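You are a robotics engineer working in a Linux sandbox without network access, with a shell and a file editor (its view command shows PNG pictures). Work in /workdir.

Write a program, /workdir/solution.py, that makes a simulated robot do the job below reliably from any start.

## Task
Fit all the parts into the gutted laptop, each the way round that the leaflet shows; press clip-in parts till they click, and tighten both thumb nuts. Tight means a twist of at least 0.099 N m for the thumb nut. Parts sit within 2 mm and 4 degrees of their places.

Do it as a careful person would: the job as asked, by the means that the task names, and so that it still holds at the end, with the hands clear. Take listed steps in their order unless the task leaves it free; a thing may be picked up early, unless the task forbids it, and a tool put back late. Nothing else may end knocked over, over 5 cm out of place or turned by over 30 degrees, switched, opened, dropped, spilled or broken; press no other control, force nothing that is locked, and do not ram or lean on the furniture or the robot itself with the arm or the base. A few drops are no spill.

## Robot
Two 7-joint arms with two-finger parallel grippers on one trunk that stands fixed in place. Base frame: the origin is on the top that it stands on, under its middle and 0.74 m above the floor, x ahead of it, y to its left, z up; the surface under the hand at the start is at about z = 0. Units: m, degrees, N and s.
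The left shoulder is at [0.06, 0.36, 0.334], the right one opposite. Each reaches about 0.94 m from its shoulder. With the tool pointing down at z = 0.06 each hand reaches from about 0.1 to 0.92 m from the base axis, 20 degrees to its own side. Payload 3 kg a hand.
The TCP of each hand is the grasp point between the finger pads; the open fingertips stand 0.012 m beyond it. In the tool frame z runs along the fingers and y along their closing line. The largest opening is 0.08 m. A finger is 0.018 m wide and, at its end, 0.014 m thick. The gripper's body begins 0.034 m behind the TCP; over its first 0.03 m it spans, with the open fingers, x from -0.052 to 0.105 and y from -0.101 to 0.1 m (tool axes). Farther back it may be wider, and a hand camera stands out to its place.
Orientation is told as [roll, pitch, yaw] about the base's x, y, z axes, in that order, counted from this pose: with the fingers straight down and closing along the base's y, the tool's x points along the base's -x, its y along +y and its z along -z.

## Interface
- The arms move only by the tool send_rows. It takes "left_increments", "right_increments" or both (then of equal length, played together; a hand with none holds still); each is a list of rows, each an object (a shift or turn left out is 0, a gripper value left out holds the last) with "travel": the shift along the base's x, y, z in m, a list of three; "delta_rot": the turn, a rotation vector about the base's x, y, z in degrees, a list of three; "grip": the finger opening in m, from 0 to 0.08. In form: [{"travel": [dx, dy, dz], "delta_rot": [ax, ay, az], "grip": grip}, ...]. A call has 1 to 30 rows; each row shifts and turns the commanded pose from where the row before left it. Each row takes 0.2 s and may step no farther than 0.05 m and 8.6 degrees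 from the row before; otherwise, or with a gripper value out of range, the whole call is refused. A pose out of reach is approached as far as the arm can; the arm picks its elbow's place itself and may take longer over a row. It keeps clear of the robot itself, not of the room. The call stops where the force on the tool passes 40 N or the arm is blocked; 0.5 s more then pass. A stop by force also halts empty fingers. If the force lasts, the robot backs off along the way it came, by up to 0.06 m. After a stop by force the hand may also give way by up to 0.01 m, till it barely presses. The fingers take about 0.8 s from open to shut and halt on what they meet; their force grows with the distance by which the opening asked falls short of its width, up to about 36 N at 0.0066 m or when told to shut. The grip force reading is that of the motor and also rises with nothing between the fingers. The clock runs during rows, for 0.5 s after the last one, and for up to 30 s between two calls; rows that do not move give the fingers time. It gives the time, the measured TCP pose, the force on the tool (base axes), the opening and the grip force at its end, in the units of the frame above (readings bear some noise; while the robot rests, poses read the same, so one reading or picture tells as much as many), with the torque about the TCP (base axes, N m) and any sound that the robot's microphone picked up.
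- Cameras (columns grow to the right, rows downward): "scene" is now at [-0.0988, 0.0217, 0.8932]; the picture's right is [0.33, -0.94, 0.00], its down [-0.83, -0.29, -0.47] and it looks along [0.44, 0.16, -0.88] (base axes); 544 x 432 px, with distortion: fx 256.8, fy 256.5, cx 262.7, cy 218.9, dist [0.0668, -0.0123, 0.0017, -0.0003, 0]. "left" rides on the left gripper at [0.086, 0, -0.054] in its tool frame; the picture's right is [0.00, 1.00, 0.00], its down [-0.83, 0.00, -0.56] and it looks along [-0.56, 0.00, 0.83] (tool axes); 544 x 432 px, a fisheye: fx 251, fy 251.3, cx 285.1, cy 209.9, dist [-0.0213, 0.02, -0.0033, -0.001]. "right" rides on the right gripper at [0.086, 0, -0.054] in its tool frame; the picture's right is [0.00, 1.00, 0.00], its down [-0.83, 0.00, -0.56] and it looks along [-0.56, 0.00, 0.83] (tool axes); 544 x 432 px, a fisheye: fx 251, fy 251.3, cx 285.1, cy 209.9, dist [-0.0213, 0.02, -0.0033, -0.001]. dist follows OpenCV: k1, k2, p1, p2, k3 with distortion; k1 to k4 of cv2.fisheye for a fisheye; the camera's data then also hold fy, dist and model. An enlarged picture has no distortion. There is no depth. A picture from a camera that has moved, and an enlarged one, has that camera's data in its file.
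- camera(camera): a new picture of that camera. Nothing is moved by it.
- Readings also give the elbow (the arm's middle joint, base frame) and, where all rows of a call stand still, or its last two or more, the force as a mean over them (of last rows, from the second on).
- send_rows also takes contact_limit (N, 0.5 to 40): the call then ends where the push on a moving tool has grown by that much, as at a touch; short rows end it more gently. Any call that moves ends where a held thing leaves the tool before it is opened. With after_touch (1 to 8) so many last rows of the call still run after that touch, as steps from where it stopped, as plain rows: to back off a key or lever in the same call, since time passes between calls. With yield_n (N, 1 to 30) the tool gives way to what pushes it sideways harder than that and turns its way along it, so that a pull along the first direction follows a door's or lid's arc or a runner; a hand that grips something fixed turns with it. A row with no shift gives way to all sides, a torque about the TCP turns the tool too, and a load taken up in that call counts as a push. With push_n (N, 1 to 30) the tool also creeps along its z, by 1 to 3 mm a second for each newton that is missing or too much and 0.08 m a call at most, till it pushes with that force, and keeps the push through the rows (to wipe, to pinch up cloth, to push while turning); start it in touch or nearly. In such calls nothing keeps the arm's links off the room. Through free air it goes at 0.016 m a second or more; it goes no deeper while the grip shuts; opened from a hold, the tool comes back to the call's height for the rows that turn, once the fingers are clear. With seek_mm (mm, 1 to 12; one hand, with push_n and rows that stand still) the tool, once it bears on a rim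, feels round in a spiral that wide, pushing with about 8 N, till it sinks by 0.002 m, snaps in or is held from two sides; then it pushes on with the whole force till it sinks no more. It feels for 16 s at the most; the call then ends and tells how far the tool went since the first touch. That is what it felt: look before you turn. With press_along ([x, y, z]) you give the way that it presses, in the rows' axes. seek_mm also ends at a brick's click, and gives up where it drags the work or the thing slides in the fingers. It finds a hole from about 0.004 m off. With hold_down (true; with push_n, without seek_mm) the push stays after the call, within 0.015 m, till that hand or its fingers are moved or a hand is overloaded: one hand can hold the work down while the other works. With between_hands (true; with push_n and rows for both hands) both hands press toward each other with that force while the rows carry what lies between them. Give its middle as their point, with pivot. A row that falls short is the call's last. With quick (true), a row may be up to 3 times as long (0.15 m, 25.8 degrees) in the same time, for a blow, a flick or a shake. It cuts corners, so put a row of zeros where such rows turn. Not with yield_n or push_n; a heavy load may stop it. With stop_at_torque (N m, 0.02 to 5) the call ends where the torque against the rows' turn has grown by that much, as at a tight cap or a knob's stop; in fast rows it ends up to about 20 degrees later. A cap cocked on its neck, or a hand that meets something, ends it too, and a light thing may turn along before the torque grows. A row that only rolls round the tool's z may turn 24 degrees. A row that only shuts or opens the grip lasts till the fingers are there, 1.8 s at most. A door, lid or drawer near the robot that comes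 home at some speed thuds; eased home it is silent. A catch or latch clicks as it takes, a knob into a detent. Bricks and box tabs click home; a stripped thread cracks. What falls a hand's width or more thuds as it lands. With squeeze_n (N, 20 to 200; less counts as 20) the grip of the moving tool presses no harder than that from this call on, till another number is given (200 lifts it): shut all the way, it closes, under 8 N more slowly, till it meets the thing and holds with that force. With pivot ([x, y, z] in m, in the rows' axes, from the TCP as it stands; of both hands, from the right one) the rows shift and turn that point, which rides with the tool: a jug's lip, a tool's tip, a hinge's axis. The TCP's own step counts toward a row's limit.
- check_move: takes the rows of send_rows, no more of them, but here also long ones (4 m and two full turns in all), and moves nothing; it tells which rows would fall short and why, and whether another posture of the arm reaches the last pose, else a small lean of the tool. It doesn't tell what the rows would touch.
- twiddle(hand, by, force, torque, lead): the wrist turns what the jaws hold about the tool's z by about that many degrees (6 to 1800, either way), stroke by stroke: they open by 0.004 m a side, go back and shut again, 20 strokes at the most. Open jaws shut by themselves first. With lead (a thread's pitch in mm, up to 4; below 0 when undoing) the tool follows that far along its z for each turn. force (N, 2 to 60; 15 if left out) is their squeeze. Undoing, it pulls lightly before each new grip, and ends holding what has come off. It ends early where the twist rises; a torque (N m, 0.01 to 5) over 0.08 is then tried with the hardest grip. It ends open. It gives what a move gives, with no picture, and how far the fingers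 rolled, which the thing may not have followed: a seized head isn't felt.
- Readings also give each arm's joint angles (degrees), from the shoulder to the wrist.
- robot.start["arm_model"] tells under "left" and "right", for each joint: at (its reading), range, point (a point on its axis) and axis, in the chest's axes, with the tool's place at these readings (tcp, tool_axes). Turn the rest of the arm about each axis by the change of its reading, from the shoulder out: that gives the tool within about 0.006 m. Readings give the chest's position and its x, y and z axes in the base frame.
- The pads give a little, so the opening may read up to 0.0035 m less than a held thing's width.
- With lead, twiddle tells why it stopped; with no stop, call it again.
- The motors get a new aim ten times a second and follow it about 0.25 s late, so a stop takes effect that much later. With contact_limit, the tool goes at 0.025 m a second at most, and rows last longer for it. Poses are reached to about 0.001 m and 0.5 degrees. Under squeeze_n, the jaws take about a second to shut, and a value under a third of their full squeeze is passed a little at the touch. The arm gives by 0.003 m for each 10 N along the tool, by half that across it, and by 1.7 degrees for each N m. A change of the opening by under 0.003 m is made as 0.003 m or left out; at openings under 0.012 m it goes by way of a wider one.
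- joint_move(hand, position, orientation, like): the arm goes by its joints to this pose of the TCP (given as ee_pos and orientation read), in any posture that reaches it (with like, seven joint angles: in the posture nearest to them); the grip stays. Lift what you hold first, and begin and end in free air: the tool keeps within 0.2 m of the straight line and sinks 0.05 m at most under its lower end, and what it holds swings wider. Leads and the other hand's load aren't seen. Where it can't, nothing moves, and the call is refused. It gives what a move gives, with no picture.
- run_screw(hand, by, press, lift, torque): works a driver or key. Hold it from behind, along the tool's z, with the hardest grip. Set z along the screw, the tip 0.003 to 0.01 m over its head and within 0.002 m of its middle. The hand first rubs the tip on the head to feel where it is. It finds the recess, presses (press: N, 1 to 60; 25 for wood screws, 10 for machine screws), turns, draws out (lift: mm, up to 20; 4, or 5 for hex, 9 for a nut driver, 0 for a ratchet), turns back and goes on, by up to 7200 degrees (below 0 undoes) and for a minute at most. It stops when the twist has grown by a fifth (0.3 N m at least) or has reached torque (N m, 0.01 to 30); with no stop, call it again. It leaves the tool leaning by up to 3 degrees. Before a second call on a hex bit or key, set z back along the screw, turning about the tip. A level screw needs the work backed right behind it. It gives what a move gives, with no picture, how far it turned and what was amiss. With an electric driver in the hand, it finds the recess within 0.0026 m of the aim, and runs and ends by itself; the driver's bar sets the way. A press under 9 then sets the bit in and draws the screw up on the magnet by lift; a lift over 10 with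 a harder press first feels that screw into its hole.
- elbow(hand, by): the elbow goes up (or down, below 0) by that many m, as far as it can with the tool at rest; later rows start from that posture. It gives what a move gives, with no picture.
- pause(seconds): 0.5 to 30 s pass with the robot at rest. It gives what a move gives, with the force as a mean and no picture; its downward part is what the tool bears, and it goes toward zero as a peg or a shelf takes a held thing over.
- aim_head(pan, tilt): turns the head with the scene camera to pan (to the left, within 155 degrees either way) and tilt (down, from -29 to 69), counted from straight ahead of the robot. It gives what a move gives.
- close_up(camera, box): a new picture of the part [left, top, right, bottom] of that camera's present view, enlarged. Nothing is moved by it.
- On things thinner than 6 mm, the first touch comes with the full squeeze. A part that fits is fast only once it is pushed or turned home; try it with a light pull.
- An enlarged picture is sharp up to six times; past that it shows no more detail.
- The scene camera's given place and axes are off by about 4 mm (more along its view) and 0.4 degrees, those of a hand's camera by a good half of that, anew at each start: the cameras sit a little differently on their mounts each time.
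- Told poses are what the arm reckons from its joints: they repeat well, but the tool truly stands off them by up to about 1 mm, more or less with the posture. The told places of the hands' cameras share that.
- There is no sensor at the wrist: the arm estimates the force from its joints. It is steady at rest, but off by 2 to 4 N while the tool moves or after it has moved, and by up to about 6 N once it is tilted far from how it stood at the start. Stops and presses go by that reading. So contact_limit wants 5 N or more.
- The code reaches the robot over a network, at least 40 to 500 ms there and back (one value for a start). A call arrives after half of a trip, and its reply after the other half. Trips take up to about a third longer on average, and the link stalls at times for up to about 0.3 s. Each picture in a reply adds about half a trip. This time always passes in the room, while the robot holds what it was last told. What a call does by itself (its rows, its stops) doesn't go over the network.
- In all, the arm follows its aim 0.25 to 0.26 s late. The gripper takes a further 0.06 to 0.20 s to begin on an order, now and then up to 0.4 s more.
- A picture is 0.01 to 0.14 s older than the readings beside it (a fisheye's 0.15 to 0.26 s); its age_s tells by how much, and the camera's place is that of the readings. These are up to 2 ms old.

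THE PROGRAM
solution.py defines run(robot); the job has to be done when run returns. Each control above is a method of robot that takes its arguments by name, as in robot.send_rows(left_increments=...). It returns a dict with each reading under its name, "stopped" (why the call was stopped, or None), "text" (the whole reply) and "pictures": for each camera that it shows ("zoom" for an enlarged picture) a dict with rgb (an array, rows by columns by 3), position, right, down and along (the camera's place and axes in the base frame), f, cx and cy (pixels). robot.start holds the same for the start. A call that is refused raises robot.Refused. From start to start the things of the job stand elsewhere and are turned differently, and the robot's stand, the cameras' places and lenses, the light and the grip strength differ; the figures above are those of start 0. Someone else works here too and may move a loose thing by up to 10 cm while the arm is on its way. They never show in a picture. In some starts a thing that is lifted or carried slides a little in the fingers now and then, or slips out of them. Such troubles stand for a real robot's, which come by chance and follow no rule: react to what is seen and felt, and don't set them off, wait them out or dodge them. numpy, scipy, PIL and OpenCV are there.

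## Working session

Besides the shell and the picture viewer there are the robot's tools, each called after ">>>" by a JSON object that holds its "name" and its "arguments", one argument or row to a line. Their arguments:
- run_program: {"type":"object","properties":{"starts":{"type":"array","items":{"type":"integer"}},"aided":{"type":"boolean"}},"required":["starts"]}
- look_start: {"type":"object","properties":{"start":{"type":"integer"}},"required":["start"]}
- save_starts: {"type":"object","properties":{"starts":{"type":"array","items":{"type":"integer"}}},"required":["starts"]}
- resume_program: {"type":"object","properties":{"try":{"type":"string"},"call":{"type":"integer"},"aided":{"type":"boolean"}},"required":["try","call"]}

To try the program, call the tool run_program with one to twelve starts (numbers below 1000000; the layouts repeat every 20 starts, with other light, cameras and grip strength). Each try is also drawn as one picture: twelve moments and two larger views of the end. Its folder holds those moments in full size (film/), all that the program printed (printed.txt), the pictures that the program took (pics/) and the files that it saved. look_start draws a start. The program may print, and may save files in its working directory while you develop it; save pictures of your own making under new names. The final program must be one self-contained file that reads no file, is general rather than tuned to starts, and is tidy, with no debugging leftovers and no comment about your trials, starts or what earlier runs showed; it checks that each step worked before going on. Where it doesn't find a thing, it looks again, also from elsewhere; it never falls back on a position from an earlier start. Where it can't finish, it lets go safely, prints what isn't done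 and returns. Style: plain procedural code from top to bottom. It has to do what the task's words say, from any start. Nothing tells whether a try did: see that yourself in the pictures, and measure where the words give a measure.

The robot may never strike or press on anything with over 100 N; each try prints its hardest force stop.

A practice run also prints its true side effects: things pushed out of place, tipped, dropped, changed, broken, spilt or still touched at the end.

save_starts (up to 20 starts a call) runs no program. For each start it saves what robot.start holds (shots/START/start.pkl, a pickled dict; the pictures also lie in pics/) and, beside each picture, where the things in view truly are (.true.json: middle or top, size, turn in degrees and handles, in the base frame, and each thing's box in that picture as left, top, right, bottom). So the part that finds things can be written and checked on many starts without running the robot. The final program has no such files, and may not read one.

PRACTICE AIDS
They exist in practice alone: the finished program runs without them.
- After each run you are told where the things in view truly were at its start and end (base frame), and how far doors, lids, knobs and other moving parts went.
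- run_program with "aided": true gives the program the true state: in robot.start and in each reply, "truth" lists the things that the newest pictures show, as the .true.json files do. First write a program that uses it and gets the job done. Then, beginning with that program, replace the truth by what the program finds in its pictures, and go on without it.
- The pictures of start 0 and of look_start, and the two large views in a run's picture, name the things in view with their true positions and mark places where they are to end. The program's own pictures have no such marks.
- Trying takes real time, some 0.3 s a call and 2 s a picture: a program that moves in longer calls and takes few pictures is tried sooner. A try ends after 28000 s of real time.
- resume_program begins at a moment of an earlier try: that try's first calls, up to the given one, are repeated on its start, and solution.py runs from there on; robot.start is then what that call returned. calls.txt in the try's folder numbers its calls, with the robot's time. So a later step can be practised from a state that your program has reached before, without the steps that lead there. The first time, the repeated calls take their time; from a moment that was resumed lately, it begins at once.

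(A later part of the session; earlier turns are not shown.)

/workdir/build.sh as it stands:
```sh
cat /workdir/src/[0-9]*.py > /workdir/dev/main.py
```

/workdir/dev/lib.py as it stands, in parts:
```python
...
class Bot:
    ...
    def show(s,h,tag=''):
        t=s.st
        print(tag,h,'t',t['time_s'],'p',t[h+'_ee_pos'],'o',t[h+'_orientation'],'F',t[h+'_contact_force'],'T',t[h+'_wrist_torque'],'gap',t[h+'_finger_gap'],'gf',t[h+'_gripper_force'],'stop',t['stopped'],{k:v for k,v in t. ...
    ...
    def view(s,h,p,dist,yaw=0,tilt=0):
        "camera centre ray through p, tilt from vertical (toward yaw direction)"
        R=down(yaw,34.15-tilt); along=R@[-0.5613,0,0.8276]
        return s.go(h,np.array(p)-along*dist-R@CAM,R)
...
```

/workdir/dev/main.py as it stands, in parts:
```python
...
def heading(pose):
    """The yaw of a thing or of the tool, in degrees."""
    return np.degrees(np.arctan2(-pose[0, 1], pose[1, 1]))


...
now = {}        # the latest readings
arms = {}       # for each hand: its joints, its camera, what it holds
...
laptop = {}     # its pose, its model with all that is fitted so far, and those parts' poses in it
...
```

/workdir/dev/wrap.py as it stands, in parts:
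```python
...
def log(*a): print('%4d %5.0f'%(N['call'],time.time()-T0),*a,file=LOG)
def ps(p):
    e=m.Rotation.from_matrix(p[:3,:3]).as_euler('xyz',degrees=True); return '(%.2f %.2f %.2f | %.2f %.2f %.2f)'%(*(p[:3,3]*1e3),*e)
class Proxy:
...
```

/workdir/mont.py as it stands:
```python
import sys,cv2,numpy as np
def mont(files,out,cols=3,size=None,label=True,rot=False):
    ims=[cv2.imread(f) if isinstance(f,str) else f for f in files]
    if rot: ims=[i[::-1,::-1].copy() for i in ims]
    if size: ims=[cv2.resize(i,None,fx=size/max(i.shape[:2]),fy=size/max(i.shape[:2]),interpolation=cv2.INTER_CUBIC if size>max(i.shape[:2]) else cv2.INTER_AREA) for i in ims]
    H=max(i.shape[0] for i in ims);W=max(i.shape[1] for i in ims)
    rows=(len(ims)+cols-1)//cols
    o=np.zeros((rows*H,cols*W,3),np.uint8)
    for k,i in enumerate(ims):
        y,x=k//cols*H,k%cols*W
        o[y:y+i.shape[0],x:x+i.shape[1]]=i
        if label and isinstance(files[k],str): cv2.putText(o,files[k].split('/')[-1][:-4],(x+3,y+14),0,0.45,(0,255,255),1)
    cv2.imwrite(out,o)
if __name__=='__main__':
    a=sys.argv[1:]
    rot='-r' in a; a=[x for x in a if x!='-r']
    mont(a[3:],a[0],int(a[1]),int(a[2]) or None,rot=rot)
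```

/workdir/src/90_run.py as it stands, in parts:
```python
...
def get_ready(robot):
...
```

```bash
cd /workdir; cat src/50_finding.py src/60_locating.py
```

```text
# ---------------------------------------------------------------- finding a thing in a picture

def radius(model):
    return max(norm(shape["rim"], axis=1).max() for shape in model)


def paint(model, to_pixels, size):
    """The model's colour and height in each pixel, drawn slice by slice from the bottom up."""
    colour, height, slices = np.full((*size, 3), TABLE, np.uint8), np.full(size, -1.0, np.float32), []
    for k, shape in enumerate(model):
        levels = np.linspace(shape["low"], shape["high"], int(np.ceil((shape["high"] - shape["low"]) / (0.4 * MM))) + 1)
        rims = to_pixels(np.concatenate(np.broadcast_arrays(shape["rim"], levels[:, None, None]), axis=2)[..., :3])
        rims = np.clip(rims * 16, -2 ** 20, 2 ** 20).astype(np.int32)
        if rims.max((0, 1)).min() > 0 and (rims.min((0, 1)) < (16 * size[1], 16 * size[0])).all():
            side = [0.55 * c for c in shape["colour"]]
            slices += [(z, k, rim, shape["colour"] if z == levels[-1] else side) for z, rim in zip(levels, rims)]
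    for z, _, rim, tone in sorted(slices, key=lambda s: s[:2]):
        cv2.fillPoly(colour, [rim], tone, cv2.LINE_8, 4)
        cv2.fillPoly(height, [rim], float(z), cv2.LINE_8, 4)
    return colour, height


def tint_and_light(rgb):
    """The tint as a complex number, which white glare leaves as it is, and the brightness."""
    red, green, blue = np.moveaxis(rgb, -1, 0)
    return red - 0.94 * green + 1j * (blue - 1.01 * green), rgb.mean(-1)


def likeness(view, colour):
    """How much each pixel looks like the colour, in shade or under glare, from 0 to 1."""
    if colour not in view["maps"]:
        tint, light = tint_and_light(view["rgb"][::2, ::2] * arms[view["hand"]]["gain"])
        own_tint, own_light = tint_and_light(np.float32(colour))
        if abs(own_tint) > 20:
            like = np.exp(-0.5 * (np.angle(tint / own_tint) / 0.26) ** 2) * np.clip(2.4 * np.abs(tint / own_tint) - 0.5, 0, 1)
        else:
            lighter = np.log((light + 30) / (own_light + 30))
            lighter = np.clip(lighter, -0.1 if colour == DARK else -9, 0 if colour in (STEEL, WHITE) else 9)
            like = np.exp(-0.5 * ((np.abs(tint) / (8 + 0.06 * light)) ** 4 + (lighter / 0.28) ** 2))
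        view["maps"][colour] = np.float32(like)
    return view["maps"][colour]


def stencils(model, pixel):
    """For each colour of the model, and for the ground about it, where it lies when seen from above."""
    half = int(radius(model) / pixel) + 5
    fine = 3 * (2 * half + 1)
    colour, height = paint(model, lambda p: 3 * p[..., :2] / pixel + (fine - 1) / 2, (fine, fine))
    masks = {tone: (colour == tone).all(2) & (height >= 0) for tone in {s["colour"] for s in model} - {HOLE}}
    if TABLE not in masks:
        away = cv2.distanceTransform(np.uint8(height < 0), cv2.DIST_L2, 3)
        masks["ground"] = (away > 3) & (away < 12)
    masks = {tone: cv2.resize(np.float32(mask), None, fx=1 / 3, fy=1 / 3, interpolation=cv2.INTER_AREA) ** 2
             for tone, mask in masks.items()}
    return {tone: mask for tone, mask in masks.items() if mask.sum() > 1}, np.median(height[height >= 0])


def search(kind, view, near, reach, turns=180, fineness=14):
    """The poses within reach of one, at its level, where the picture's colours suit the thing: (score, pose)."""
    model = MODELS[kind]
    pixel = np.clip(radius(model) / fineness, 0.5 * MM, 60 * MM / fineness)
    masks, top = stencils(model, pixel)
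    half = len(next(iter(masks.values()))) // 2
    steps = np.arange(-int(reach / pixel) - half - 1, int(reach / pixel) + half + 2) * pixel
    x, y = np.meshgrid(steps + near[0, 3], steps + near[1, 3])
    pixels = project(view, np.dstack([x, y, 0 * x + near[2, 3] + top]))
    open_view = sample(1 - view["hidden"], pixels, cv2.INTER_NEAREST)
    blur, maps = 0.25 * pixel * view["f"] / norm(view["pose"][:3, 3] - near[:3, 3]), {}
    for tone in masks:
        image = likeness(view, tone) if tone != "ground" else np.maximum.reduce(
            [likeness(view, TABLE), likeness(view, PINK), likeness(view, DARK) * (near[2, 3] > 8 * MM),
             0.25 - 0.25 * likeness(view, model[0]["colour"])])
        maps[tone] = np.where(open_view, sample(cv2.GaussianBlur(image, (0, 0), blur), pixels / 2), np.float32(0.2))
    turns = min(turns, ALIKE_AFTER.get(kind, 360) / 2) * (ALIKE_AFTER.get(kind, 360) > 90)
    yaws = heading(near) + np.linspace(-turns, turns, 2 * int(turns * DEGREE * radius(model) / pixel / 2.2) + 1)
    weights = {tone: 2 if tone == "ground" else min(1, mask.sum() / 20) for tone, mask in masks.items()}
    scores = []
    for yaw in yaws:
        spin, total = cv2.getRotationMatrix2D((half, half), -yaw, 1), 0
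        for tone, mask in masks.items():
            share = cv2.matchTemplate(maps[tone], cv2.warpAffine(mask, spin, mask.shape) / mask.sum(), cv2.TM_CCORR)
            total = total + weights[tone] * np.log(np.maximum(share, 0) + 0.02)
        scores.append(np.exp(total / sum(weights.values())))
    best, which = np.max(scores, axis=0), np.argmax(scores, axis=0)
    rows, cols = np.nonzero((best >= cv2.dilate(best, np.ones((half, half), np.uint8))) & (best > 0.25))
    found = [(best[r, c], flat(x[0, c + half], y[r + half, 0], near[2, 3], yaws[which[r, c]])) for r, c in zip(rows, cols)]
    return sorted(found, key=lambda f: -f[0])


def edge_points(model):
    """Points on the upper and lower rims, the way each rim runs there, and whether it is a lower one."""
    found, spacing = [], np.clip(radius(model) / 60, 0.6 * MM, 1.2 * MM)
    for shape in model:
        if shape["sharp"]:
            side = np.roll(shape["rim"], -1, 0) - shape["rim"]
            length = norm(side, axis=1)
            ends = np.cumsum(length)
            count = max(12, int(ends[-1] / spacing))
            along = (np.arange(count) + 0.5) * ends[-1] / count
            k = np.searchsorted(ends, along)
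            way = side[k] / length[k, None]
            xy = shape["rim"][k] + side[k] - way * (ends[k] - along)[:, None]
            for lower, z in enumerate([shape["high"]] + [shape["low"]] * int(shape["high"] - shape["low"] > 0.7 * MM)):
                found.append(np.c_[xy, np.full(count, z), way, np.zeros(count), np.full(count, lower)])
    return np.vstack(found)


def visible_edges(model, edges, pose, view):
    """The edge points that the view should show, the picture's normal at each, and the step in colour across it."""
    colour, height = paint(model, lambda p: project(view, carry(pose, p)), view["hidden"].shape)
    points, way, lower = edges[:, :3], edges[:, 3:6], edges[:, 6] > 0
    pixels = project(view, carry(pose, points))
    run = project(view, carry(pose, points + 0.1 * MM * way)) - pixels
    normal = run[:, ::-1] * (1, -1) / (norm(run, axis=1)[:, None] + 1e-9)
    eye = carry(inv(pose), view["pose"][:3, 3]) - points
    sides = pixels[:, None] + normal[:, None] * np.array([[-2.0], [2.0]])
    step = np.diff(sample(colour, sides, cv2.INTER_NEAREST).astype(float), axis=1)[:, 0]
    seen = (pixels > 5).all(1) & (pixels < np.array(height.shape[::-1]) - 6).all(1) & (np.abs(step).sum(1) > 8)
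    seen &= ~lower | (way[:, 1] * eye[:, 0] - way[:, 0] * eye[:, 1] > 0.05 * eye[:, 2])
    seen &= carry(inv(view["pose"]) @ pose, points)[:, 2] > 0.03
    seen &= sample(height, sides, cv2.INTER_NEAREST).min(1) < points[:, 2] + 0.25 * MM
    seen &= sample(view["hidden"], pixels, cv2.INTER_NEAREST)[:, 0] == 0
    return points[seen], normal[seen], step[seen], view["f"] / norm(eye[seen], axis=1)


def find_edges(view, pixels, normal, step, reach):
    """Where along its normal each edge lies in the picture, and how clear it is."""
    reach = np.maximum(reach, 2.0)[:, None]
    span = int(reach.max()) + 3
    offsets = np.arange(-span, span + 1.0)
    line = pixels[:, None] + normal[:, None] * offsets[:, None]
    slope = np.gradient(sum(sample(view["rgb"], line + k * normal[:, None, ::-1] * (1, -1)) for k in (-2, 0, 2)) / 3, axis=1)
    size = norm(slope, axis=2)
    agree = np.einsum("nsc,nc->ns", slope, step / norm(step, axis=1)[:, None]) / (size + 1e-6)
    peak = (size >= np.roll(size, 1, 1)) & (size > np.roll(size, -1, 1)) & (np.abs(offsets) <= reach)
    score = peak * size / (size + 6) * (1.5 + agree) * np.exp(-0.7 * (offsets / reach) ** 2)
    each, best = np.arange(len(pixels)), np.clip(score.argmax(1), 1, 2 * span - 1)
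    a, b, c = (size[each, best + k] for k in (-1, 0, 1))
    shift = offsets[best] + np.clip(0.5 * (a - c) / np.minimum(a - 2 * b + c, -1e-6), -0.5, 0.5)
    clear = (score[each, best] > 0) * b ** 2 / (b ** 2 + 16) * np.where(agree[each, best] > 0, 1, 0.3)
    return pixels + normal * shift[:, None], clear


def fit(model, guess, spread, view, reach):
    """Move the model from a guess until its edges lie on the picture's: (pose, covariance, share of edges found)."""
    edges, pose, firmness = edge_points(model), guess, inv(spread)
    for turn_number in range(9):
        if turn_number % 3 == 0:
            points, normal, step, scale = visible_edges(model, edges, pose, view)
            if len(points) < 15:
                return guess, spread, 0.0
        span = np.maximum(max(0.4 * MM, reach * 0.68 ** turn_number), 2 / scale)
        target, clear = find_edges(view, project(view, carry(pose, points)), normal, step, span * scale)
        trust = clear * min(1, 25 / len(points)) / ((0.1 * MM) ** 2 + (0.4 / scale) ** 2)
        for _ in range(3):
            in_camera = inv(view["pose"]) @ pose
            seen = carry(in_camera, points)
            miss = ((project(view, carry(pose, points)) - target) * normal).sum(1) / scale
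            pull = np.c_[normal, -(normal * seen[:, :2]).sum(1) / seen[:, 2]] @ in_camera[:3, :3]
            slope = np.c_[pull, np.cross(points, pull)] * (view["f"] / seen[:, 2] / scale)[:, None]
            weight = trust / (1 + (miss / (0.45 * span)) ** 2) ** 2
            total = slope.T @ (slope * weight[:, None]) + firmness
            pose = pose @ nudge(-np.linalg.solve(total, slope.T @ (weight * miss) + firmness @ difference(inv(guess) @ pose)))
    contrast = np.minimum(norm(step, axis=1), 60)
    return pose, inv(total), np.average(clear * (np.abs(miss) < np.maximum(0.25 * MM, 1 / scale)), weights=contrast)


# ---------------------------------------------------------------- where the things are

laptop = {}     # its pose, its model with all that is fitted so far, and those parts' poses in it
DRIFT = doubt(0.25, 0.2, 0.05, 0.08)        # what a move of the arm adds to the doubt about a thing's pose


def moved(model, pose, sharp=True):
    return [dict(shape, rim=shape["rim"] @ pose[:2, :2].T + pose[:2, 3], low=shape["low"] + pose[2, 3],
                 high=shape["high"] + pose[2, 3], sharp=shape["sharp"] and sharp) for shape in model]


def corners(model):
    return np.vstack([np.c_[shape["rim"], np.full(len(shape["rim"]), shape[level])]
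                      for shape in model for level in ("low", "high")])


def levelled(pose, level):
    return flat(pose[0, 3], pose[1, 3], level, heading(pose))


def tilt(pose):
    return np.degrees(np.arccos(min(1, abs(pose[2, 2]))))


def within(kind, pose, point, margin=0.0):
    rim = MODELS[kind][0]["rim"]
    return (np.abs(carry(inv(pose), point)[..., :2]) < rim.max(0) + margin).all(-1)


def could_lie(kind, pose):
    """Whether a loose part can be here: on the table, and not in the place of a fitted twin."""
    twins = [laptop["pose"] @ place for name, place in laptop.get("fitted", []) if name == kind]
    return pose[0, 3] > room["front"] - 0.02 and room_gap(pose[None, :3, 3])[0] > 0 \
        and all(apart(pose, twin) > 0.015 for twin in twins)


def sightings(kind, views, near, reach):
    """Where the views show a loose thing of this kind, the surest first: (score, pose)."""
    model, level = MODELS[kind], TRAY if kind in CARDS else 5 * MM if kind == "main board" else 0
    found = []
    for view in views:
        centre = view["point"] if near is None else near[:3, 3]
        start = flat(*centre[:2], level if near is None else max(centre[2], 0), -90)
        found += [(score, pose, view) for score, pose in search(kind, view, start, reach, 40 if kind == "laptop" else 180)
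                  if could_lie(kind, pose)]
    checked = []
    for score, pose, view in sorted(found, key=lambda f: -f[0])[:12]:
        spread = doubt(4, 5, 4 if kind == "main board" else 0.5, 6)
        pose, _, share = fit(model, pose, spread, view, max(3 * MM, radius(model) / 20))
        checked.append((score * share, pose))
    distinct = []
    for score, pose in sorted(checked, key=lambda f: -f[0]):
        if score > 0.15 and all(apart(pose, better) > 0.015 for _, better in distinct):
            distinct.append((score, pose))
    return distinct


def take_stock(robot, kinds, turned=0):
    """Survey the table and note where the things of these kinds seem to be."""
    survey(robot, turned)
    if "leaflet" not in room:
        found = [f for view in room["views"] for f in search("leaflet", view, flat(*view["point"], -90), 0.25, 20)]
        if not found:
            raise Trouble("the leaflet is not in sight")
        room["leaflet"] = max(found, key=lambda f: f[0])[1]
    room["seen"] = {}
    for kind in sorted(kinds, key=lambda k: -radius(MODELS[k])):
        larger = [(name, found[0][1]) for name, found in room["seen"].items() if found and name != "laptop"]
        found = [(score * (0.4 if any(within(*thing, pose[:3, 3]) for thing in larger) else 1), pose)
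                 for score, pose in sightings(kind, room["views"], None, 0.25)]
        room["seen"][kind] = sorted(found, key=lambda f: -f[0])[:4]


def settle(kind, pose, view, reach=2.5 * MM):
    """Fit a loose thing closely; where it lies flat on the table or the tray, use that knowledge."""
    pose, spread, share = fit(MODELS[kind], pose, doubt(3, 4, 3, 4), view, reach)
    for level in (0, TRAY):
        if abs(pose[2, 3] - level) < 1.5 * MM + 2.5 * np.sqrt(spread[2, 2]) and tilt(pose) < 1.5 + 100 * np.sqrt(spread[3, 3]):
            eye = view["pose"][:3, 3]
            pose[:3, 3] += (pose[:3, 3] - eye) * (level - pose[2, 3]) / (pose[2, 3] - eye[2])
            return fit(MODELS[kind], levelled(pose, level), doubt(1.5, 0.35, 0.15, 2), view, 1.2 * MM)
    return pose, spread, share


def look_over(robot, point, height, reach, turned=0):
    """A view of a point from above, by the nearer hand that can get there."""
    for hand in sorted(HANDS, key=lambda h: strain(h, point)):
        try:
            overlook(robot, hand, point, height, turned)
            return picture_of(robot, hand, point, reach)
        except Trouble:
            continue
    raise Trouble("no hand can look there")


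def strain(hand, point):
    return abs(norm(arms[hand]["points"][0, :2] - point[:2]) - 0.46) + 0.08 * arms[hand]["parked"]


def locate(robot, kind):
    """Find a loose part from close by: where it was last seen, and failing that anywhere on the table."""
    for turned in (None, 90, -90):
        if turned is not None:
            print(f"Looking all over the table for the {kind}.")
            take_stock(robot, room["seen"], turned)
        places = room["seen"][kind]
        while places:
            near = places.pop(0)[1]
            for aside in (0, 100):
                view = look_over(robot, near[:3, 3], 0.2, 0.16, aside)
                found = sightings(kind, [view], near, 0.13)
                good = [pose for score, pose in found if score > max(0.28, 0.7 * found[0][0])]
                if good:
                    pose = min(good, key=lambda p: apart(p, near))
                    places[:] = [(s, p) for s, p in places if apart(p, pose) > 0.015]
                    return settle(kind, pose, view)[0], view
    raise Trouble(f"the {kind} is nowhere to be seen")


def find_laptop(robot):
    """Find the laptop anew, by its rim and by whatever is fitted in it."""
    for turned in (0, 90, -90):
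        view = look_over(robot, laptop["pose"][:3, 3], OVER_ALL, 0.3, turned)
        for pose in [laptop["pose"]] + [p for _, p in search("laptop", view, levelled(laptop["pose"], 0), 0.13, 40)[:3]]:
            pose = fit(laptop["model"], pose, doubt(8, 3, 0.3, 3), view, 9 * MM)[0]
            pose, _, share = fit(laptop["model"], pose, doubt(3, 2, 0.3, 1), view, 2.5 * MM)
            if share > 0.45:
                laptop["pose"] = pose
                return
    raise Trouble("the laptop is not to be found")


def calibrate(robot, hand):
    """Feel the laptop's floor, view it from several sides, and work out how the camera truly sits on the hand."""
    spots = carry(laptop["pose"], np.array([(120, -60, 9.5), (100, 50, 9.5), (-100, 30, 9.5), (-110, -60, 9.5)]) * MM)
    spot = min(spots, key=lambda point: strain(hand, point))
    plain = bearing_of(hand, spot)
    above = go(robot, hand, [upright(*spot[:2], CRUISE, plain + aside) for aside in (0, 45, -45, 90, -90)])
    grip(robot, hand, 0)
    glide(robot, hand, raised(above, 9.5 * MM + TIP + 5 * MM - CRUISE))
    if not feel(robot, hand, raised(above, 9.5 * MM + TIP - 8 * MM - CRUISE), 6):
        raise Trouble(f"the {hand} hand does not feel the laptop's floor")
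    level = tool_pose(hand)[2, 3] - TIP - 9.5 * MM
    glide(robot, hand, above)
    grip(robot, hand, 0.08)
    views = []
    for aside, height, ahead in ((0, 0.25, 0.05), (0, 0.075, 0), (-80, 0.09, -0.02), (-160, 0.12, -0.04),
                                 (80, 0.09, -0.02), (150, 0.12, -0.04), (30, 0.15, 0.06), (-40, 0.12, -0.05)):
        pose = upright(*carry(flat(*spot[:2], height, plain + aside), (-ahead, 0, 0)), plain + aside)
        if reachable(hand, pose):
            go(robot, hand, [pose])
            views.append(picture_of(robot, hand, spot, 0.16))
    place, mount = levelled(laptop["pose"], level), np.eye(4)
    for spread, reach in ((doubt(6, 4, 0.4, 1), 9 * MM), (doubt(2, 2, 0.4, 0.5), 2.5 * MM), (doubt(2, 2, 0.4, 0.5), MM)):
        seen = []
        for view in views:
            view["pose"] = view["told"] @ mount
            pose, unsure, share = fit(laptop["model"], place, spread, view, reach)
            if share > 0.3:
                seen.append((view["told"], inv(view["pose"]) @ pose, inv(np.linalg.cholesky(unsure + DRIFT))))

        def misses(x):
            truly = place @ flat(x[6], x[7], 0, x[8] / DEGREE)
            return np.concatenate([x[:6] / (5 * MM, 5 * MM, 5 * MM, 0.006, 0.006, 0.006)] + [
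                scale @ difference(inv(told @ nudge(x[:6]) @ relative) @ truly) for told, relative, scale in seen])

        if len(seen) < 3:
            raise Trouble(f"the {hand} camera cannot make out the laptop")
        x = least_squares(misses, np.zeros(9), loss="soft_l1", x_scale=MM).x
        place, mount = place @ flat(x[6], x[7], 0, x[8] / DEGREE), nudge(x[:6])
    arms[hand]["mount"], laptop["pose"] = mount, place
```

```bash
cd /workdir; cat src/70_handling.py src/90_run.py dev/wrap.py dev/off.py
```

```text
# ---------------------------------------------------------------- taking and setting down a part

def grips(kind):
    """Each way to hold a part, with its cost: the tool's pose on the part, the width, how early to let go."""
    for rank, (x, y, line, width, tip, early) in enumerate(GRIPS[kind]):
        for flip, lean in itertools.product((0, 180), (0, 15, -15, 28, -28)):
            if lean == 0 or kind not in CARDS:
                edge = np.array([0.009 * np.sign(lean) * 0.6, 0, TIP])
                lowest = TIP * np.cos(lean * DEGREE) + 0.009 * abs(np.sin(lean * DEGREE))
                tool = upright(0, 0, tip * MM + lowest, flip + 90 * (line == "x"), lean)
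                tool[:2, 3] = np.array([x, y]) * MM - (tool[:3, :3] @ edge)[:2]
                yield {"cost": 2 * rank + abs(lean) / 6, "tool": tool, "width": width * MM, "early": early * MM}


def variants(kind, pose):
    return [pose @ flat(0, 0, 0, spin) for spin in range(0, 360, ALIKE_AFTER.get(kind, 360))]


def crowding(view, kind, part, hold):
    """How much of the ground where the fingers would come down is taken by other things, from 0 to 1."""
    if kind == "main board" or kind == "port board" or part[2, 3] > 5 * MM:
        return 0.0
    under = [(x, side * (hold["width"] / 2 + y), 0) for x in (-0.008, 0, 0.008) for y in (0.009, 0.014, 0.02) for side in (1, -1)]
    pixels = project(view, carry(part @ hold["tool"], under) * (1, 1, 0))
    return 1 - np.minimum(1, 2 * sample(likeness(view, TABLE), pixels / 2, outside=0.5)).mean()


def effort(hand, pose):
    """How awkward it is to work at a pose; infinite where the hand cannot."""
    joints = next(postures(hand, pose), None)
    if joints is None or not reachable(hand, raised(pose, CRUISE - pose[2, 3])):
        return np.inf
    return abs(joints[4]) / 50 + max(0, 50 - joints[3]) / 10 + max(0, joints[3] - 160) / 8


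def plans(kind, part, seat, view):
    """The ways to take the part and set it in its seat with one grip, the best first: (cost, hand, part, grip)."""
    found = []
    for hand, hold in itertools.product(HANDS, grips(kind)):
        if found and hold["cost"] > min(f[0] for f in found):
            continue
        cost = hold["cost"] + effort(hand, seat @ hold["tool"]) + 0.5 * arms[hand]["parked"]
        for pose in variants(kind, part) if np.isfinite(cost) else []:
            spin = abs((heading(pose) - heading(seat) + 180) % 360 - 180)
            total = cost + effort(hand, pose @ hold["tool"]) + spin / 200 + 12 * crowding(view, kind, pose, hold)
            if np.isfinite(total):
                found.append((total, hand, pose, hold))
    return sorted(found, key=lambda f: f[0])


def view_of(robot, hand, kind, pose):
    return picture_of(robot, hand, carry(pose, corners(MODELS[kind]).mean(0)), 1.15 * radius(MODELS[kind]) + 0.012)


def pick(robot, hand, kind, part, hold):
    """Look at the part from above and from the grip's own side, close on it, and see how it sits in the fingers."""
    model, opening = MODELS[kind], hold["width"] + (0.008 if kind == "main board" else 0.012)
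    hover = raised(part @ hold["tool"], CRUISE + 0.01 - (part @ hold["tool"])[2, 3])
    go(robot, hand, [frame(carry(hover, (-ahead, 0, 0)) * (1, 1, 0) + (0, 0, hover[2, 3]), hover[:3, :3]) for ahead in (0.06, 0.03, 0)])
    grip(robot, hand, opening + 0.02)
    seen, spread, share = settle(kind, part, view_of(robot, hand, kind, part))
    if share < 0.35:
        raise Trouble(f"the {kind} is not where it was")
    glide(robot, hand, raised(seen @ hold["tool"], 0.03))
    glide(robot, hand, raised(seen @ hold["tool"], 0.016), within=0.6 * MM)
    part, spread, share = fit(model, seen, spread + DRIFT, view_of(robot, hand, kind, seen), 1.5 * MM)
    if share < 0.3:
        raise Trouble(f"the {kind} is not where it was")
    grip(robot, hand, opening)
    if feel(robot, hand, part @ hold["tool"], 9):
        raise Trouble(f"the fingers met something on their way to the {kind}")
    glide(robot, hand, part @ hold["tool"], within=0.35 * MM)
    if not hold["width"] - 4.5 * MM < grip(robot, hand, 0) < hold["width"] + 1.5 * MM:
        raise Trouble(f"the fingers did not close on the {kind}")
    part, spread, share = fit(model, part, spread + doubt(0.6, 0.15, 0.4, 1.5), view_of(robot, hand, kind, part), 1.5 * MM)
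    in_hand = inv(tool_pose(hand)) @ part
    rim = carry(in_hand, corners(model[:1] + model[-1:]))
    arms[hand]["load"] = dict(hold, kind=kind, pose=in_hand, balls=np.c_[rim[::max(1, len(rim) // 12)], np.full(len(rim[::max(1, len(rim) // 12)]), 0.004)])
    glide(robot, hand, raised(tool_pose(hand), 0.012), pace=0.004)
    glide(robot, hand, raised(tool_pose(hand), CRUISE - tool_pose(hand)[2, 3]), pace=0.015)


def check_load(robot, hand):
    """See how the part sits in the fingers now."""
    load, tool = arms[hand]["load"], tool_pose(hand)
    if now[hand + "_finger_gap"] < load["width"] - 5 * MM:
        raise Trouble(f"the {load['kind']} has slipped out")
    model, view = MODELS[load["kind"]], view_of(robot, hand, load["kind"], tool @ load["pose"])
    held, _, share = fit(model, tool @ load["pose"], doubt(0.15, 0.1, 0.3, 0.3), view, 0.6 * MM)
    slid, _, better = fit(model, tool @ load["pose"], doubt(2, 2, 5, 3), view, 4 * MM)
    if max(share, better) < 0.3:
        raise Trouble(f"the {load['kind']} has slid too far in the fingers")
    load["pose"] = inv(tool) @ (slid if better > share + 0.06 else held)


def check_laptop(robot, hand, point, spread, covered=()):
    """Measure the laptop's pose from where the hand is; give the covariance and the view."""
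    camera = carry(tool_pose(hand), CAMERA[:3, 3])
    view = picture_of(robot, hand, point + 0.3 * (camera - point) * (1, 1, 0), 0.12)
    if arms[hand]["load"]:
        load = arms[hand]["load"]
        for shape in MODELS[load["kind"]][:3]:
            hide(view, carry(tool_pose(hand) @ load["pose"], corners([shape])), 5)
    pose, unsure, share = fit(laptop["model"] + list(covered), laptop["pose"], spread, view, 2 * np.sqrt(spread[0, 0]) + 0.6 * MM)
    if share < 0.35:
        raise Trouble("the laptop is not where it was")
    laptop["pose"] = pose
    return unsure, view


def set_in(robot, hand, seat):
    """Carry the held part over its seat, line it up by sight, and lower it in."""
    load = arms[hand]["load"]

    def aim(height):
        return raised(laptop["pose"] @ seat @ inv(load["pose"]), height)

    go(robot, hand, [aim(CRUISE - aim(0)[2, 3])])
    unsure = doubt(1.5, 0.6, 0.15, 0.3)
    for height in (0.022, 0.011, 0):
        check_load(robot, hand)
        unsure = check_laptop(robot, hand, (laptop["pose"] @ seat)[:3, 3], unsure)[0] + DRIFT
        if height:
            glide(robot, hand, aim(height), pace=0.01, within=0.4 * MM)
    glide(robot, hand, aim(0.0105), within=0.25 * MM)
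    feel(robot, hand, aim(load["early"]), 8)
    return tool_pose(hand)[2, 3] - aim(0)[2, 3]


def let_go(robot, hand, room_to_open=1.5 * MM):
    grip(robot, hand, max(0.015, arms[hand]["load"]["width"] + 2 * room_to_open))
    arms[hand]["load"] = None
    glide(robot, hand, raised(tool_pose(hand), 0.018), pace=0.006)


def press(robot, hand, kind, seat):
    """Press the part with the shut fingertips; give how far over its seat it stays."""
    x, y, top = np.array(PRESS[kind]) * MM
    spot, tool = carry(laptop["pose"] @ seat, (x, y, top)), tool_pose(hand)
    down = frame(spot - tool[:3, :3] @ (0, 0, TIP), tool[:3, :3])
    glide(robot, hand, raised(down, 0.018))
    grip(robot, hand, 0)
    glide(robot, hand, raised(down, 0.007), pace=0.006, within=0.6 * MM)
    feel(robot, hand, raised(down, -0.003), 6)
    send(robot, hand, [{}] * 12, push_n=30)
    gap = tool_pose(hand)[2, 3] - down[2, 3]
    glide(robot, hand, raised(down, 0.03), pace=0.01)
    return gap


def inspect(robot, hand, kind, seat):
    """Where the part lies in the laptop, seen from over it, and how clearly."""
    point = (laptop["pose"] @ seat)[:3, 3]
    overlook(robot, hand, point, 0.1, heading(tool_pose(hand)) - bearing_of(hand, point))
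    grip(robot, hand, 0.06)
    check_laptop(robot, hand, point, doubt(1.2, 0.6, 0.15, 0.3), moved(MODELS[kind], seat, False))
    view = view_of(robot, hand, kind, laptop["pose"] @ seat)
    pose, _, share = fit(MODELS[kind], laptop["pose"] @ seat, doubt(1.5, 0.7, 1, 2), view, 2 * MM)
    return inv(laptop["pose"]) @ pose, share


# ---------------------------------------------------------------- the job

def get_ready(robot):
    now.update(robot.start)
    learn_arms(robot.start)
    measure_room(robot)
    for hand in HANDS:
        tool = tool_pose(hand)
        glide(robot, hand, frame((-0.02 * (tool[0, 3] > 0.4), 0, max(0, OVER_ALL - tool[2, 3]))) @ tool)
    take_stock(robot, ["laptop", *GRIPS])
    laptop.update(pose=room["seen"].pop("laptop")[0][1], model=list(MODELS["laptop"]), fitted=[])
    for hand in HANDS[::-1]:
        calibrate(robot, hand)


def run(robot):
    get_ready(robot)
import sys,time,pickle,traceback
sys.path.insert(0,'/workdir/dev')
import numpy as np, cv2
import main as m
np.set_printoptions(suppress=True,linewidth=200)
LOG=open('log.txt','w',buffering=1); T0=time.time(); N=dict(pic=0,call=0)
def log(*a): print('%4d %5.0f'%(N['call'],time.time()-T0),*a,file=LOG)
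def ps(p):
    e=m.Rotation.from_matrix(p[:3,:3]).as_euler('xyz',degrees=True); return '(%.2f %.2f %.2f | %.2f %.2f %.2f)'%(*(p[:3,3]*1e3),*e)
class Proxy:
    def __init__(s,r): s._r=r; s.start=r.start; s.Refused=r.Refused
    def __getattr__(s,name):
        f=getattr(s._r,name)
        def call(**k):
            N['call']+=1
            try: r=f(**k)
            except s.Refused as e: log(name,'REFUSED',e,k); raise
            if name in('camera','close_up','aim_head','check_move'): return r
            h=k.get('hand') or ('left' if 'left_increments' in k else 'right')
            opt={a:b for a,b in k.items() if 'increments' not in a and a not in('hand','position','orientation','like')}
            dq=np.abs(np.array(k['like'])-r[h+'_joint angles']).max().round() if 'like' in k else ''
            extra=[l for l in r['text'].split('\n') if not l.startswith(('left_','right_','time_s','chest','head pan'))]
            log(name,h,opt or '',dq,'t',r['time_s'],r[h+'_ee_pos'],r[h+'_orientation'],'F',r[h+'_contact_force'],'gap',r[h+'_finger_gap'],'gf',r[h+'_gripper_force'],'STOP %s'%r['stopped'] if r['stopped'] else '',' / '.join(extra)[:400])
            return r
        return call
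def pack(v):
    d={k:x for k,x in v.items() if k not in('rgb','hidden','maps')}
    d['jpg']=cv2.imencode('.jpg',np.clip(v['rgb'][...,::-1]*0.85,0,255).astype(np.uint8),[1,96,cv2.IMWRITE_JPEG_SAMPLING_FACTOR,cv2.IMWRITE_JPEG_SAMPLING_FACTOR_444])[1]; d['hid']=cv2.imencode('.png',v['hidden'])[1]; return d
_pic=m.picture_of
def pic(robot,hand,point,reach):
    v=_pic(robot,hand,point,reach); v['n']=N['pic']; N['pic']+=1; v['hand']=hand; v['tool']=m.tool_pose(hand)
    pickle.dump(pack(v),open('v_%03d.pkl'%v['n'],'wb')); log('picture',v['n'],hand,np.round(point,3),reach); return v
m.picture_of=pic
import sys,glob,pickle,json,time; sys.path[:0]=['/workdir/dev','/workdir']
import main as m
from main import *
from mont import mont
np.set_printoptions(suppress=True,linewidth=200)
def unpack(d):
    d=dict(d); d['rgb']=cv2.imdecode(d.pop('jpg'),1)[...,::-1].astype(np.float32)/0.85; d['hidden']=cv2.imdecode(d.pop('hid'),0); return d
def rundir(run): return sorted(glob.glob(f'/workdir/runs/{run}'))[-1]
def views(run,ids=None):
    d=rundir(run); return [unpack(pickle.load(open(f,'rb'))) for f in (sorted(glob.glob(d+'/v_*.pkl')) if ids is None else [d+'/v_%03d.pkl'%i for i in ids])]
def bgr(v,mask=False):
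    im=np.clip(v['rgb'][...,::-1],0,255).astype(np.uint8).copy()
    if mask: im[v['hidden']>0,2]=np.minimum(im[v['hidden']>0,2].astype(int)+50,255)
    return im
def ps(p):
    e=Rotation.from_matrix(p[:3,:3]).as_euler('xyz',degrees=True); return '(%.2f %.2f %.2f | %.2f %.2f %.2f)'%(*(p[:3,3]*1e3),*e)
NAMES={'gutted laptop':'laptop','laptop speaker':'speaker','slim hard disk':'hard disk','flat battery pack':'battery'}
def truth(k):
    out=[]
    for f in glob.glob(f'/workdir/shots/{k}/pics/*.true.json'):
        for t in json.load(open(f))['things']:
            n=NAMES.get(t['name'],t['name']); p=flat(*t['centre'][:2],t['foot_top_z'][0],t['yaw'])
            if n=='heat sink': p=p@flat(.0505,-.008,0)
            if not any(a==n and apart(b,p)<0.003 for a,b in out): out.append((n,p))
    return out
def setup(run,ids=None):
    r,a,n=pickle.load(open(rundir(run)+'/state.pkl','rb')); room.clear(); room.update(r); arms.update(a); now.update(n)
    room['views']=V=views(run,ids)
    for v in V: v['maps']={}
    return V
def overlay(model,pose,v,col=(255,0,255),im=None):
    pts=visible_edges(model,edge_points(model),pose,v)[0]; im=bgr(v,1) if im is None else im
    for p in project(v,carry(pose,pts)): cv2.circle(im,tuple((p*16).astype(int)),8,col,-1,cv2.LINE_AA,4)
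    return im
CARDS=('processor','solid state stick','wifi card','ram module','coin cell')
COUNT={'ram module':2,'speaker':2,'hinge cover':2,'thumb nut':2}
```

View /workdir/start0/pics/000_scene.png

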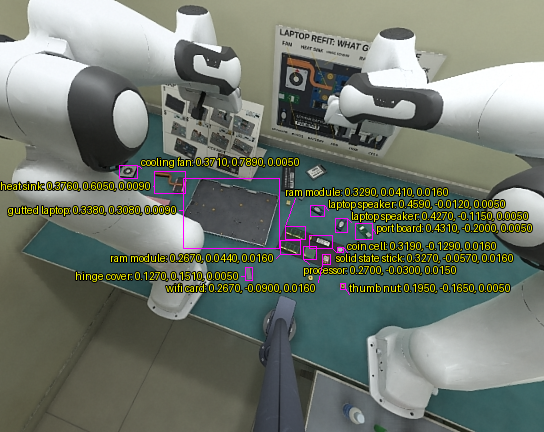

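```bash
cd /workdir; cat runs/018_start11/calls.txt | head -8; wc -l runs/018_start11/calls.txt; tail -2 runs/018_start11/calls.txt; tail -2 runs/018_start11/log.txt; ls runs/018_start11 | head -30; du -sh runs; df -h /workdir | tail -1
cat >> dev/wrap.py <<'E'
def save(tag):
    room={k:v for k,v in m.room.items() if k!='views'}
    pickle.dump((room,m.arms,{k:v for k,v in m.now.items() if k!='pictures'},m.laptop,N['call']),open('ck_%s.pkl'%tag,'wb')); log('CHECKPOINT',tag,'call',N['call'])
def load(path,robot):
    r,a,n,l,c=pickle.load(open(path,'rb')); m.room.update(r); m.arms.update(a); m.now.update(n); m.now.update(robot.start); m.laptop.update(l); N['call']=c; m.room['views']=[]
def trace(name,show):
    f=getattr(m,name)
    def g(*a,**k):
        t=time.time()
        try: r=f(*a,**k)
        except m.Trouble as e: log('<'+name,'TROUBLE',e); raise
        log('<'+name,'%.1fs'%(time.time()-t),show(a,r)); return r
    setattr(m,name,g)
def sd(c): 
    s=np.sqrt(np.diag(c)); return '±(%.2f %.2f %.2f | %.2f %.2f %.2f)'%(*(s[:3]*1e3),*np.degrees(s[3:]))
_fit=m.fit
def fit(model,guess,spread,view,reach):
    r=_fit(model,guess,spread,view,reach)
    if sys._getframe(1).f_code.co_name not in('sightings',):
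        log('   fit',sys._getframe(1).f_code.co_name,'v',view.get('n'),ps(r[0]),'d',ps(m.inv(guess)@r[0]),sd(r[1]),'share %.2f'%r[2])
    return r
m.fit=fit
trace('locate',lambda a,r:(a[1],ps(r[0])))
trace('calibrate',lambda a,r:(a[1],ps(m.arms[a[1]]['mount']),ps(m.laptop['pose'])))
trace('plans',lambda a,r:[(round(c,1),h,round(m.heading(p)),ps(g['tool'])) for c,h,p,g in r[:2]])
trace('pick',lambda a,r:ps(m.arms[a[1]]['load']['pose']@a[4]['tool']))
trace('set_in',lambda a,r:r)
trace('press',lambda a,r:r)
trace('inspect',lambda a,r:(ps(m.inv(a[3])@r[0]),r[1]))
E
cat > solution.py <<'E'
import sys; sys.path.insert(0,'/workdir/dev')
from wrap import *
def run(robot):
    robot=Proxy(robot)
    m.get_ready(robot); save('ready')
E
sh build.sh
```

```text
1 1.3 s aim_head
2 1.4 s camera
3 3.8 s aim_head
4 3.9 s camera
5 5.7 s aim_head
6 5.8 s camera
7 7.0 s send_rows
8 8.6 s send_rows
45 runs/018_start11/calls.txt
44 65.8 s joint_move
45 66.0 s close_up
  44    25 joint_move right  2.0 t 65.8 [0.1476, -0.6743, 0.3598] [-0.1, -0.1, -74.5] F [0.9, -1.7, -0.4] gap 0.08 gf 0.1  
  45    25 picture 11 right [ 0.144 -0.662  0.   ] 0.27
calls.txt
film
film.png
log.txt
pics
printed.txt
solution.py
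state.pkl
v_000.pkl
v_001.pkl
v_002.pkl
v_003.pkl
v_004.pkl
v_005.pkl
v_006.pkl
v_007.pkl
v_008.pkl
v_009.pkl
v_010.pkl
v_011.pkl
648M	runs
/dev/vda        252G  2.1G   80G   3% /
```

>>> {"name": "run_program", "arguments": {
  "starts": [0]
}}

```text
start 0: the program ran to its end; ended at 211 s after 98 calls; force stops 0; side effects: none; picture: runs/019_start0/film.png
truly, at the start (base frame, m): gutted laptop middle [0.338, 0.308, 0.009], turned -85.0 degrees; main board middle [0.189, 0.72, 0.018], turned 116.0 degrees; heat sink middle [0.376, 0.605, 0.009], turned -77.0 degrees; cooling fan middle [0.371, 0.789, 0.005], turned -166.0 degrees; port board middle [0.431, -0.2, 0.005], turned 54.0 degrees; laptop speaker middle [0.427, -0.115, 0.005], turned -104.0 degrees; laptop speaker middle [0.459, -0.012, 0.005], turned -17.0 degrees; processor middle [0.27, -0.03, 0.015], turned -93.0 degrees; ram module middle [0.267, 0.044, 0.016], turned -93.0 degrees; ram module middle [0.329, 0.041, 0.016], turned -93.0 degrees; solid state stick middle [0.327, -0.057, 0.016], turned -93.0 degrees; wifi card middle [0.267, -0.09, 0.016], turned -93.0 degrees; coin cell middle [0.319, -0.129, 0.016], turned -93.0 degrees; thumb nut middle [0.195, -0.165, 0.005], turned 28.0 degrees; charging jack middle [0.451, 0.104, 0.006], turned 8.0 degrees; hinge cover middle [0.127, 0.151, 0.005], turned -150.0 degrees
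truly, at the end (base frame, m): gutted laptop middle [0.338, 0.308, 0.009], turned -85.0 degrees; main board middle [0.189, 0.72, 0.018], turned 116.0 degrees; heat sink middle [0.376, 0.605, 0.009], turned -77.0 degrees; cooling fan middle [0.371, 0.789, 0.005], turned -166.0 degrees; port board middle [0.431, -0.2, 0.005], turned 54.0 degrees; laptop speaker middle [0.427, -0.115, 0.005], turned -104.0 degrees; laptop speaker middle [0.459, -0.012, 0.005], turned -17.0 degrees; processor middle [0.27, -0.03, 0.015], turned -93.0 degrees; ram module middle [0.267, 0.044, 0.016], turned -93.0 degrees; ram module middle [0.329, 0.041, 0.016], turned -93.0 degrees; solid state stick middle [0.327, -0.057, 0.016], turned -93.0 degrees; wifi card middle [0.267, -0.09, 0.016], turned -93.0 degrees; coin cell middle [0.319, -0.129, 0.016], turned -93.0 degrees; thumb nut middle [0.195, -0.165, 0.005], turned 28.0 degrees; charging jack middle [0.451, 0.104, 0.006], turned 8.0 degrees; hinge cover middle [0.127, 0.151, 0.005], turned -150.0 degrees
```

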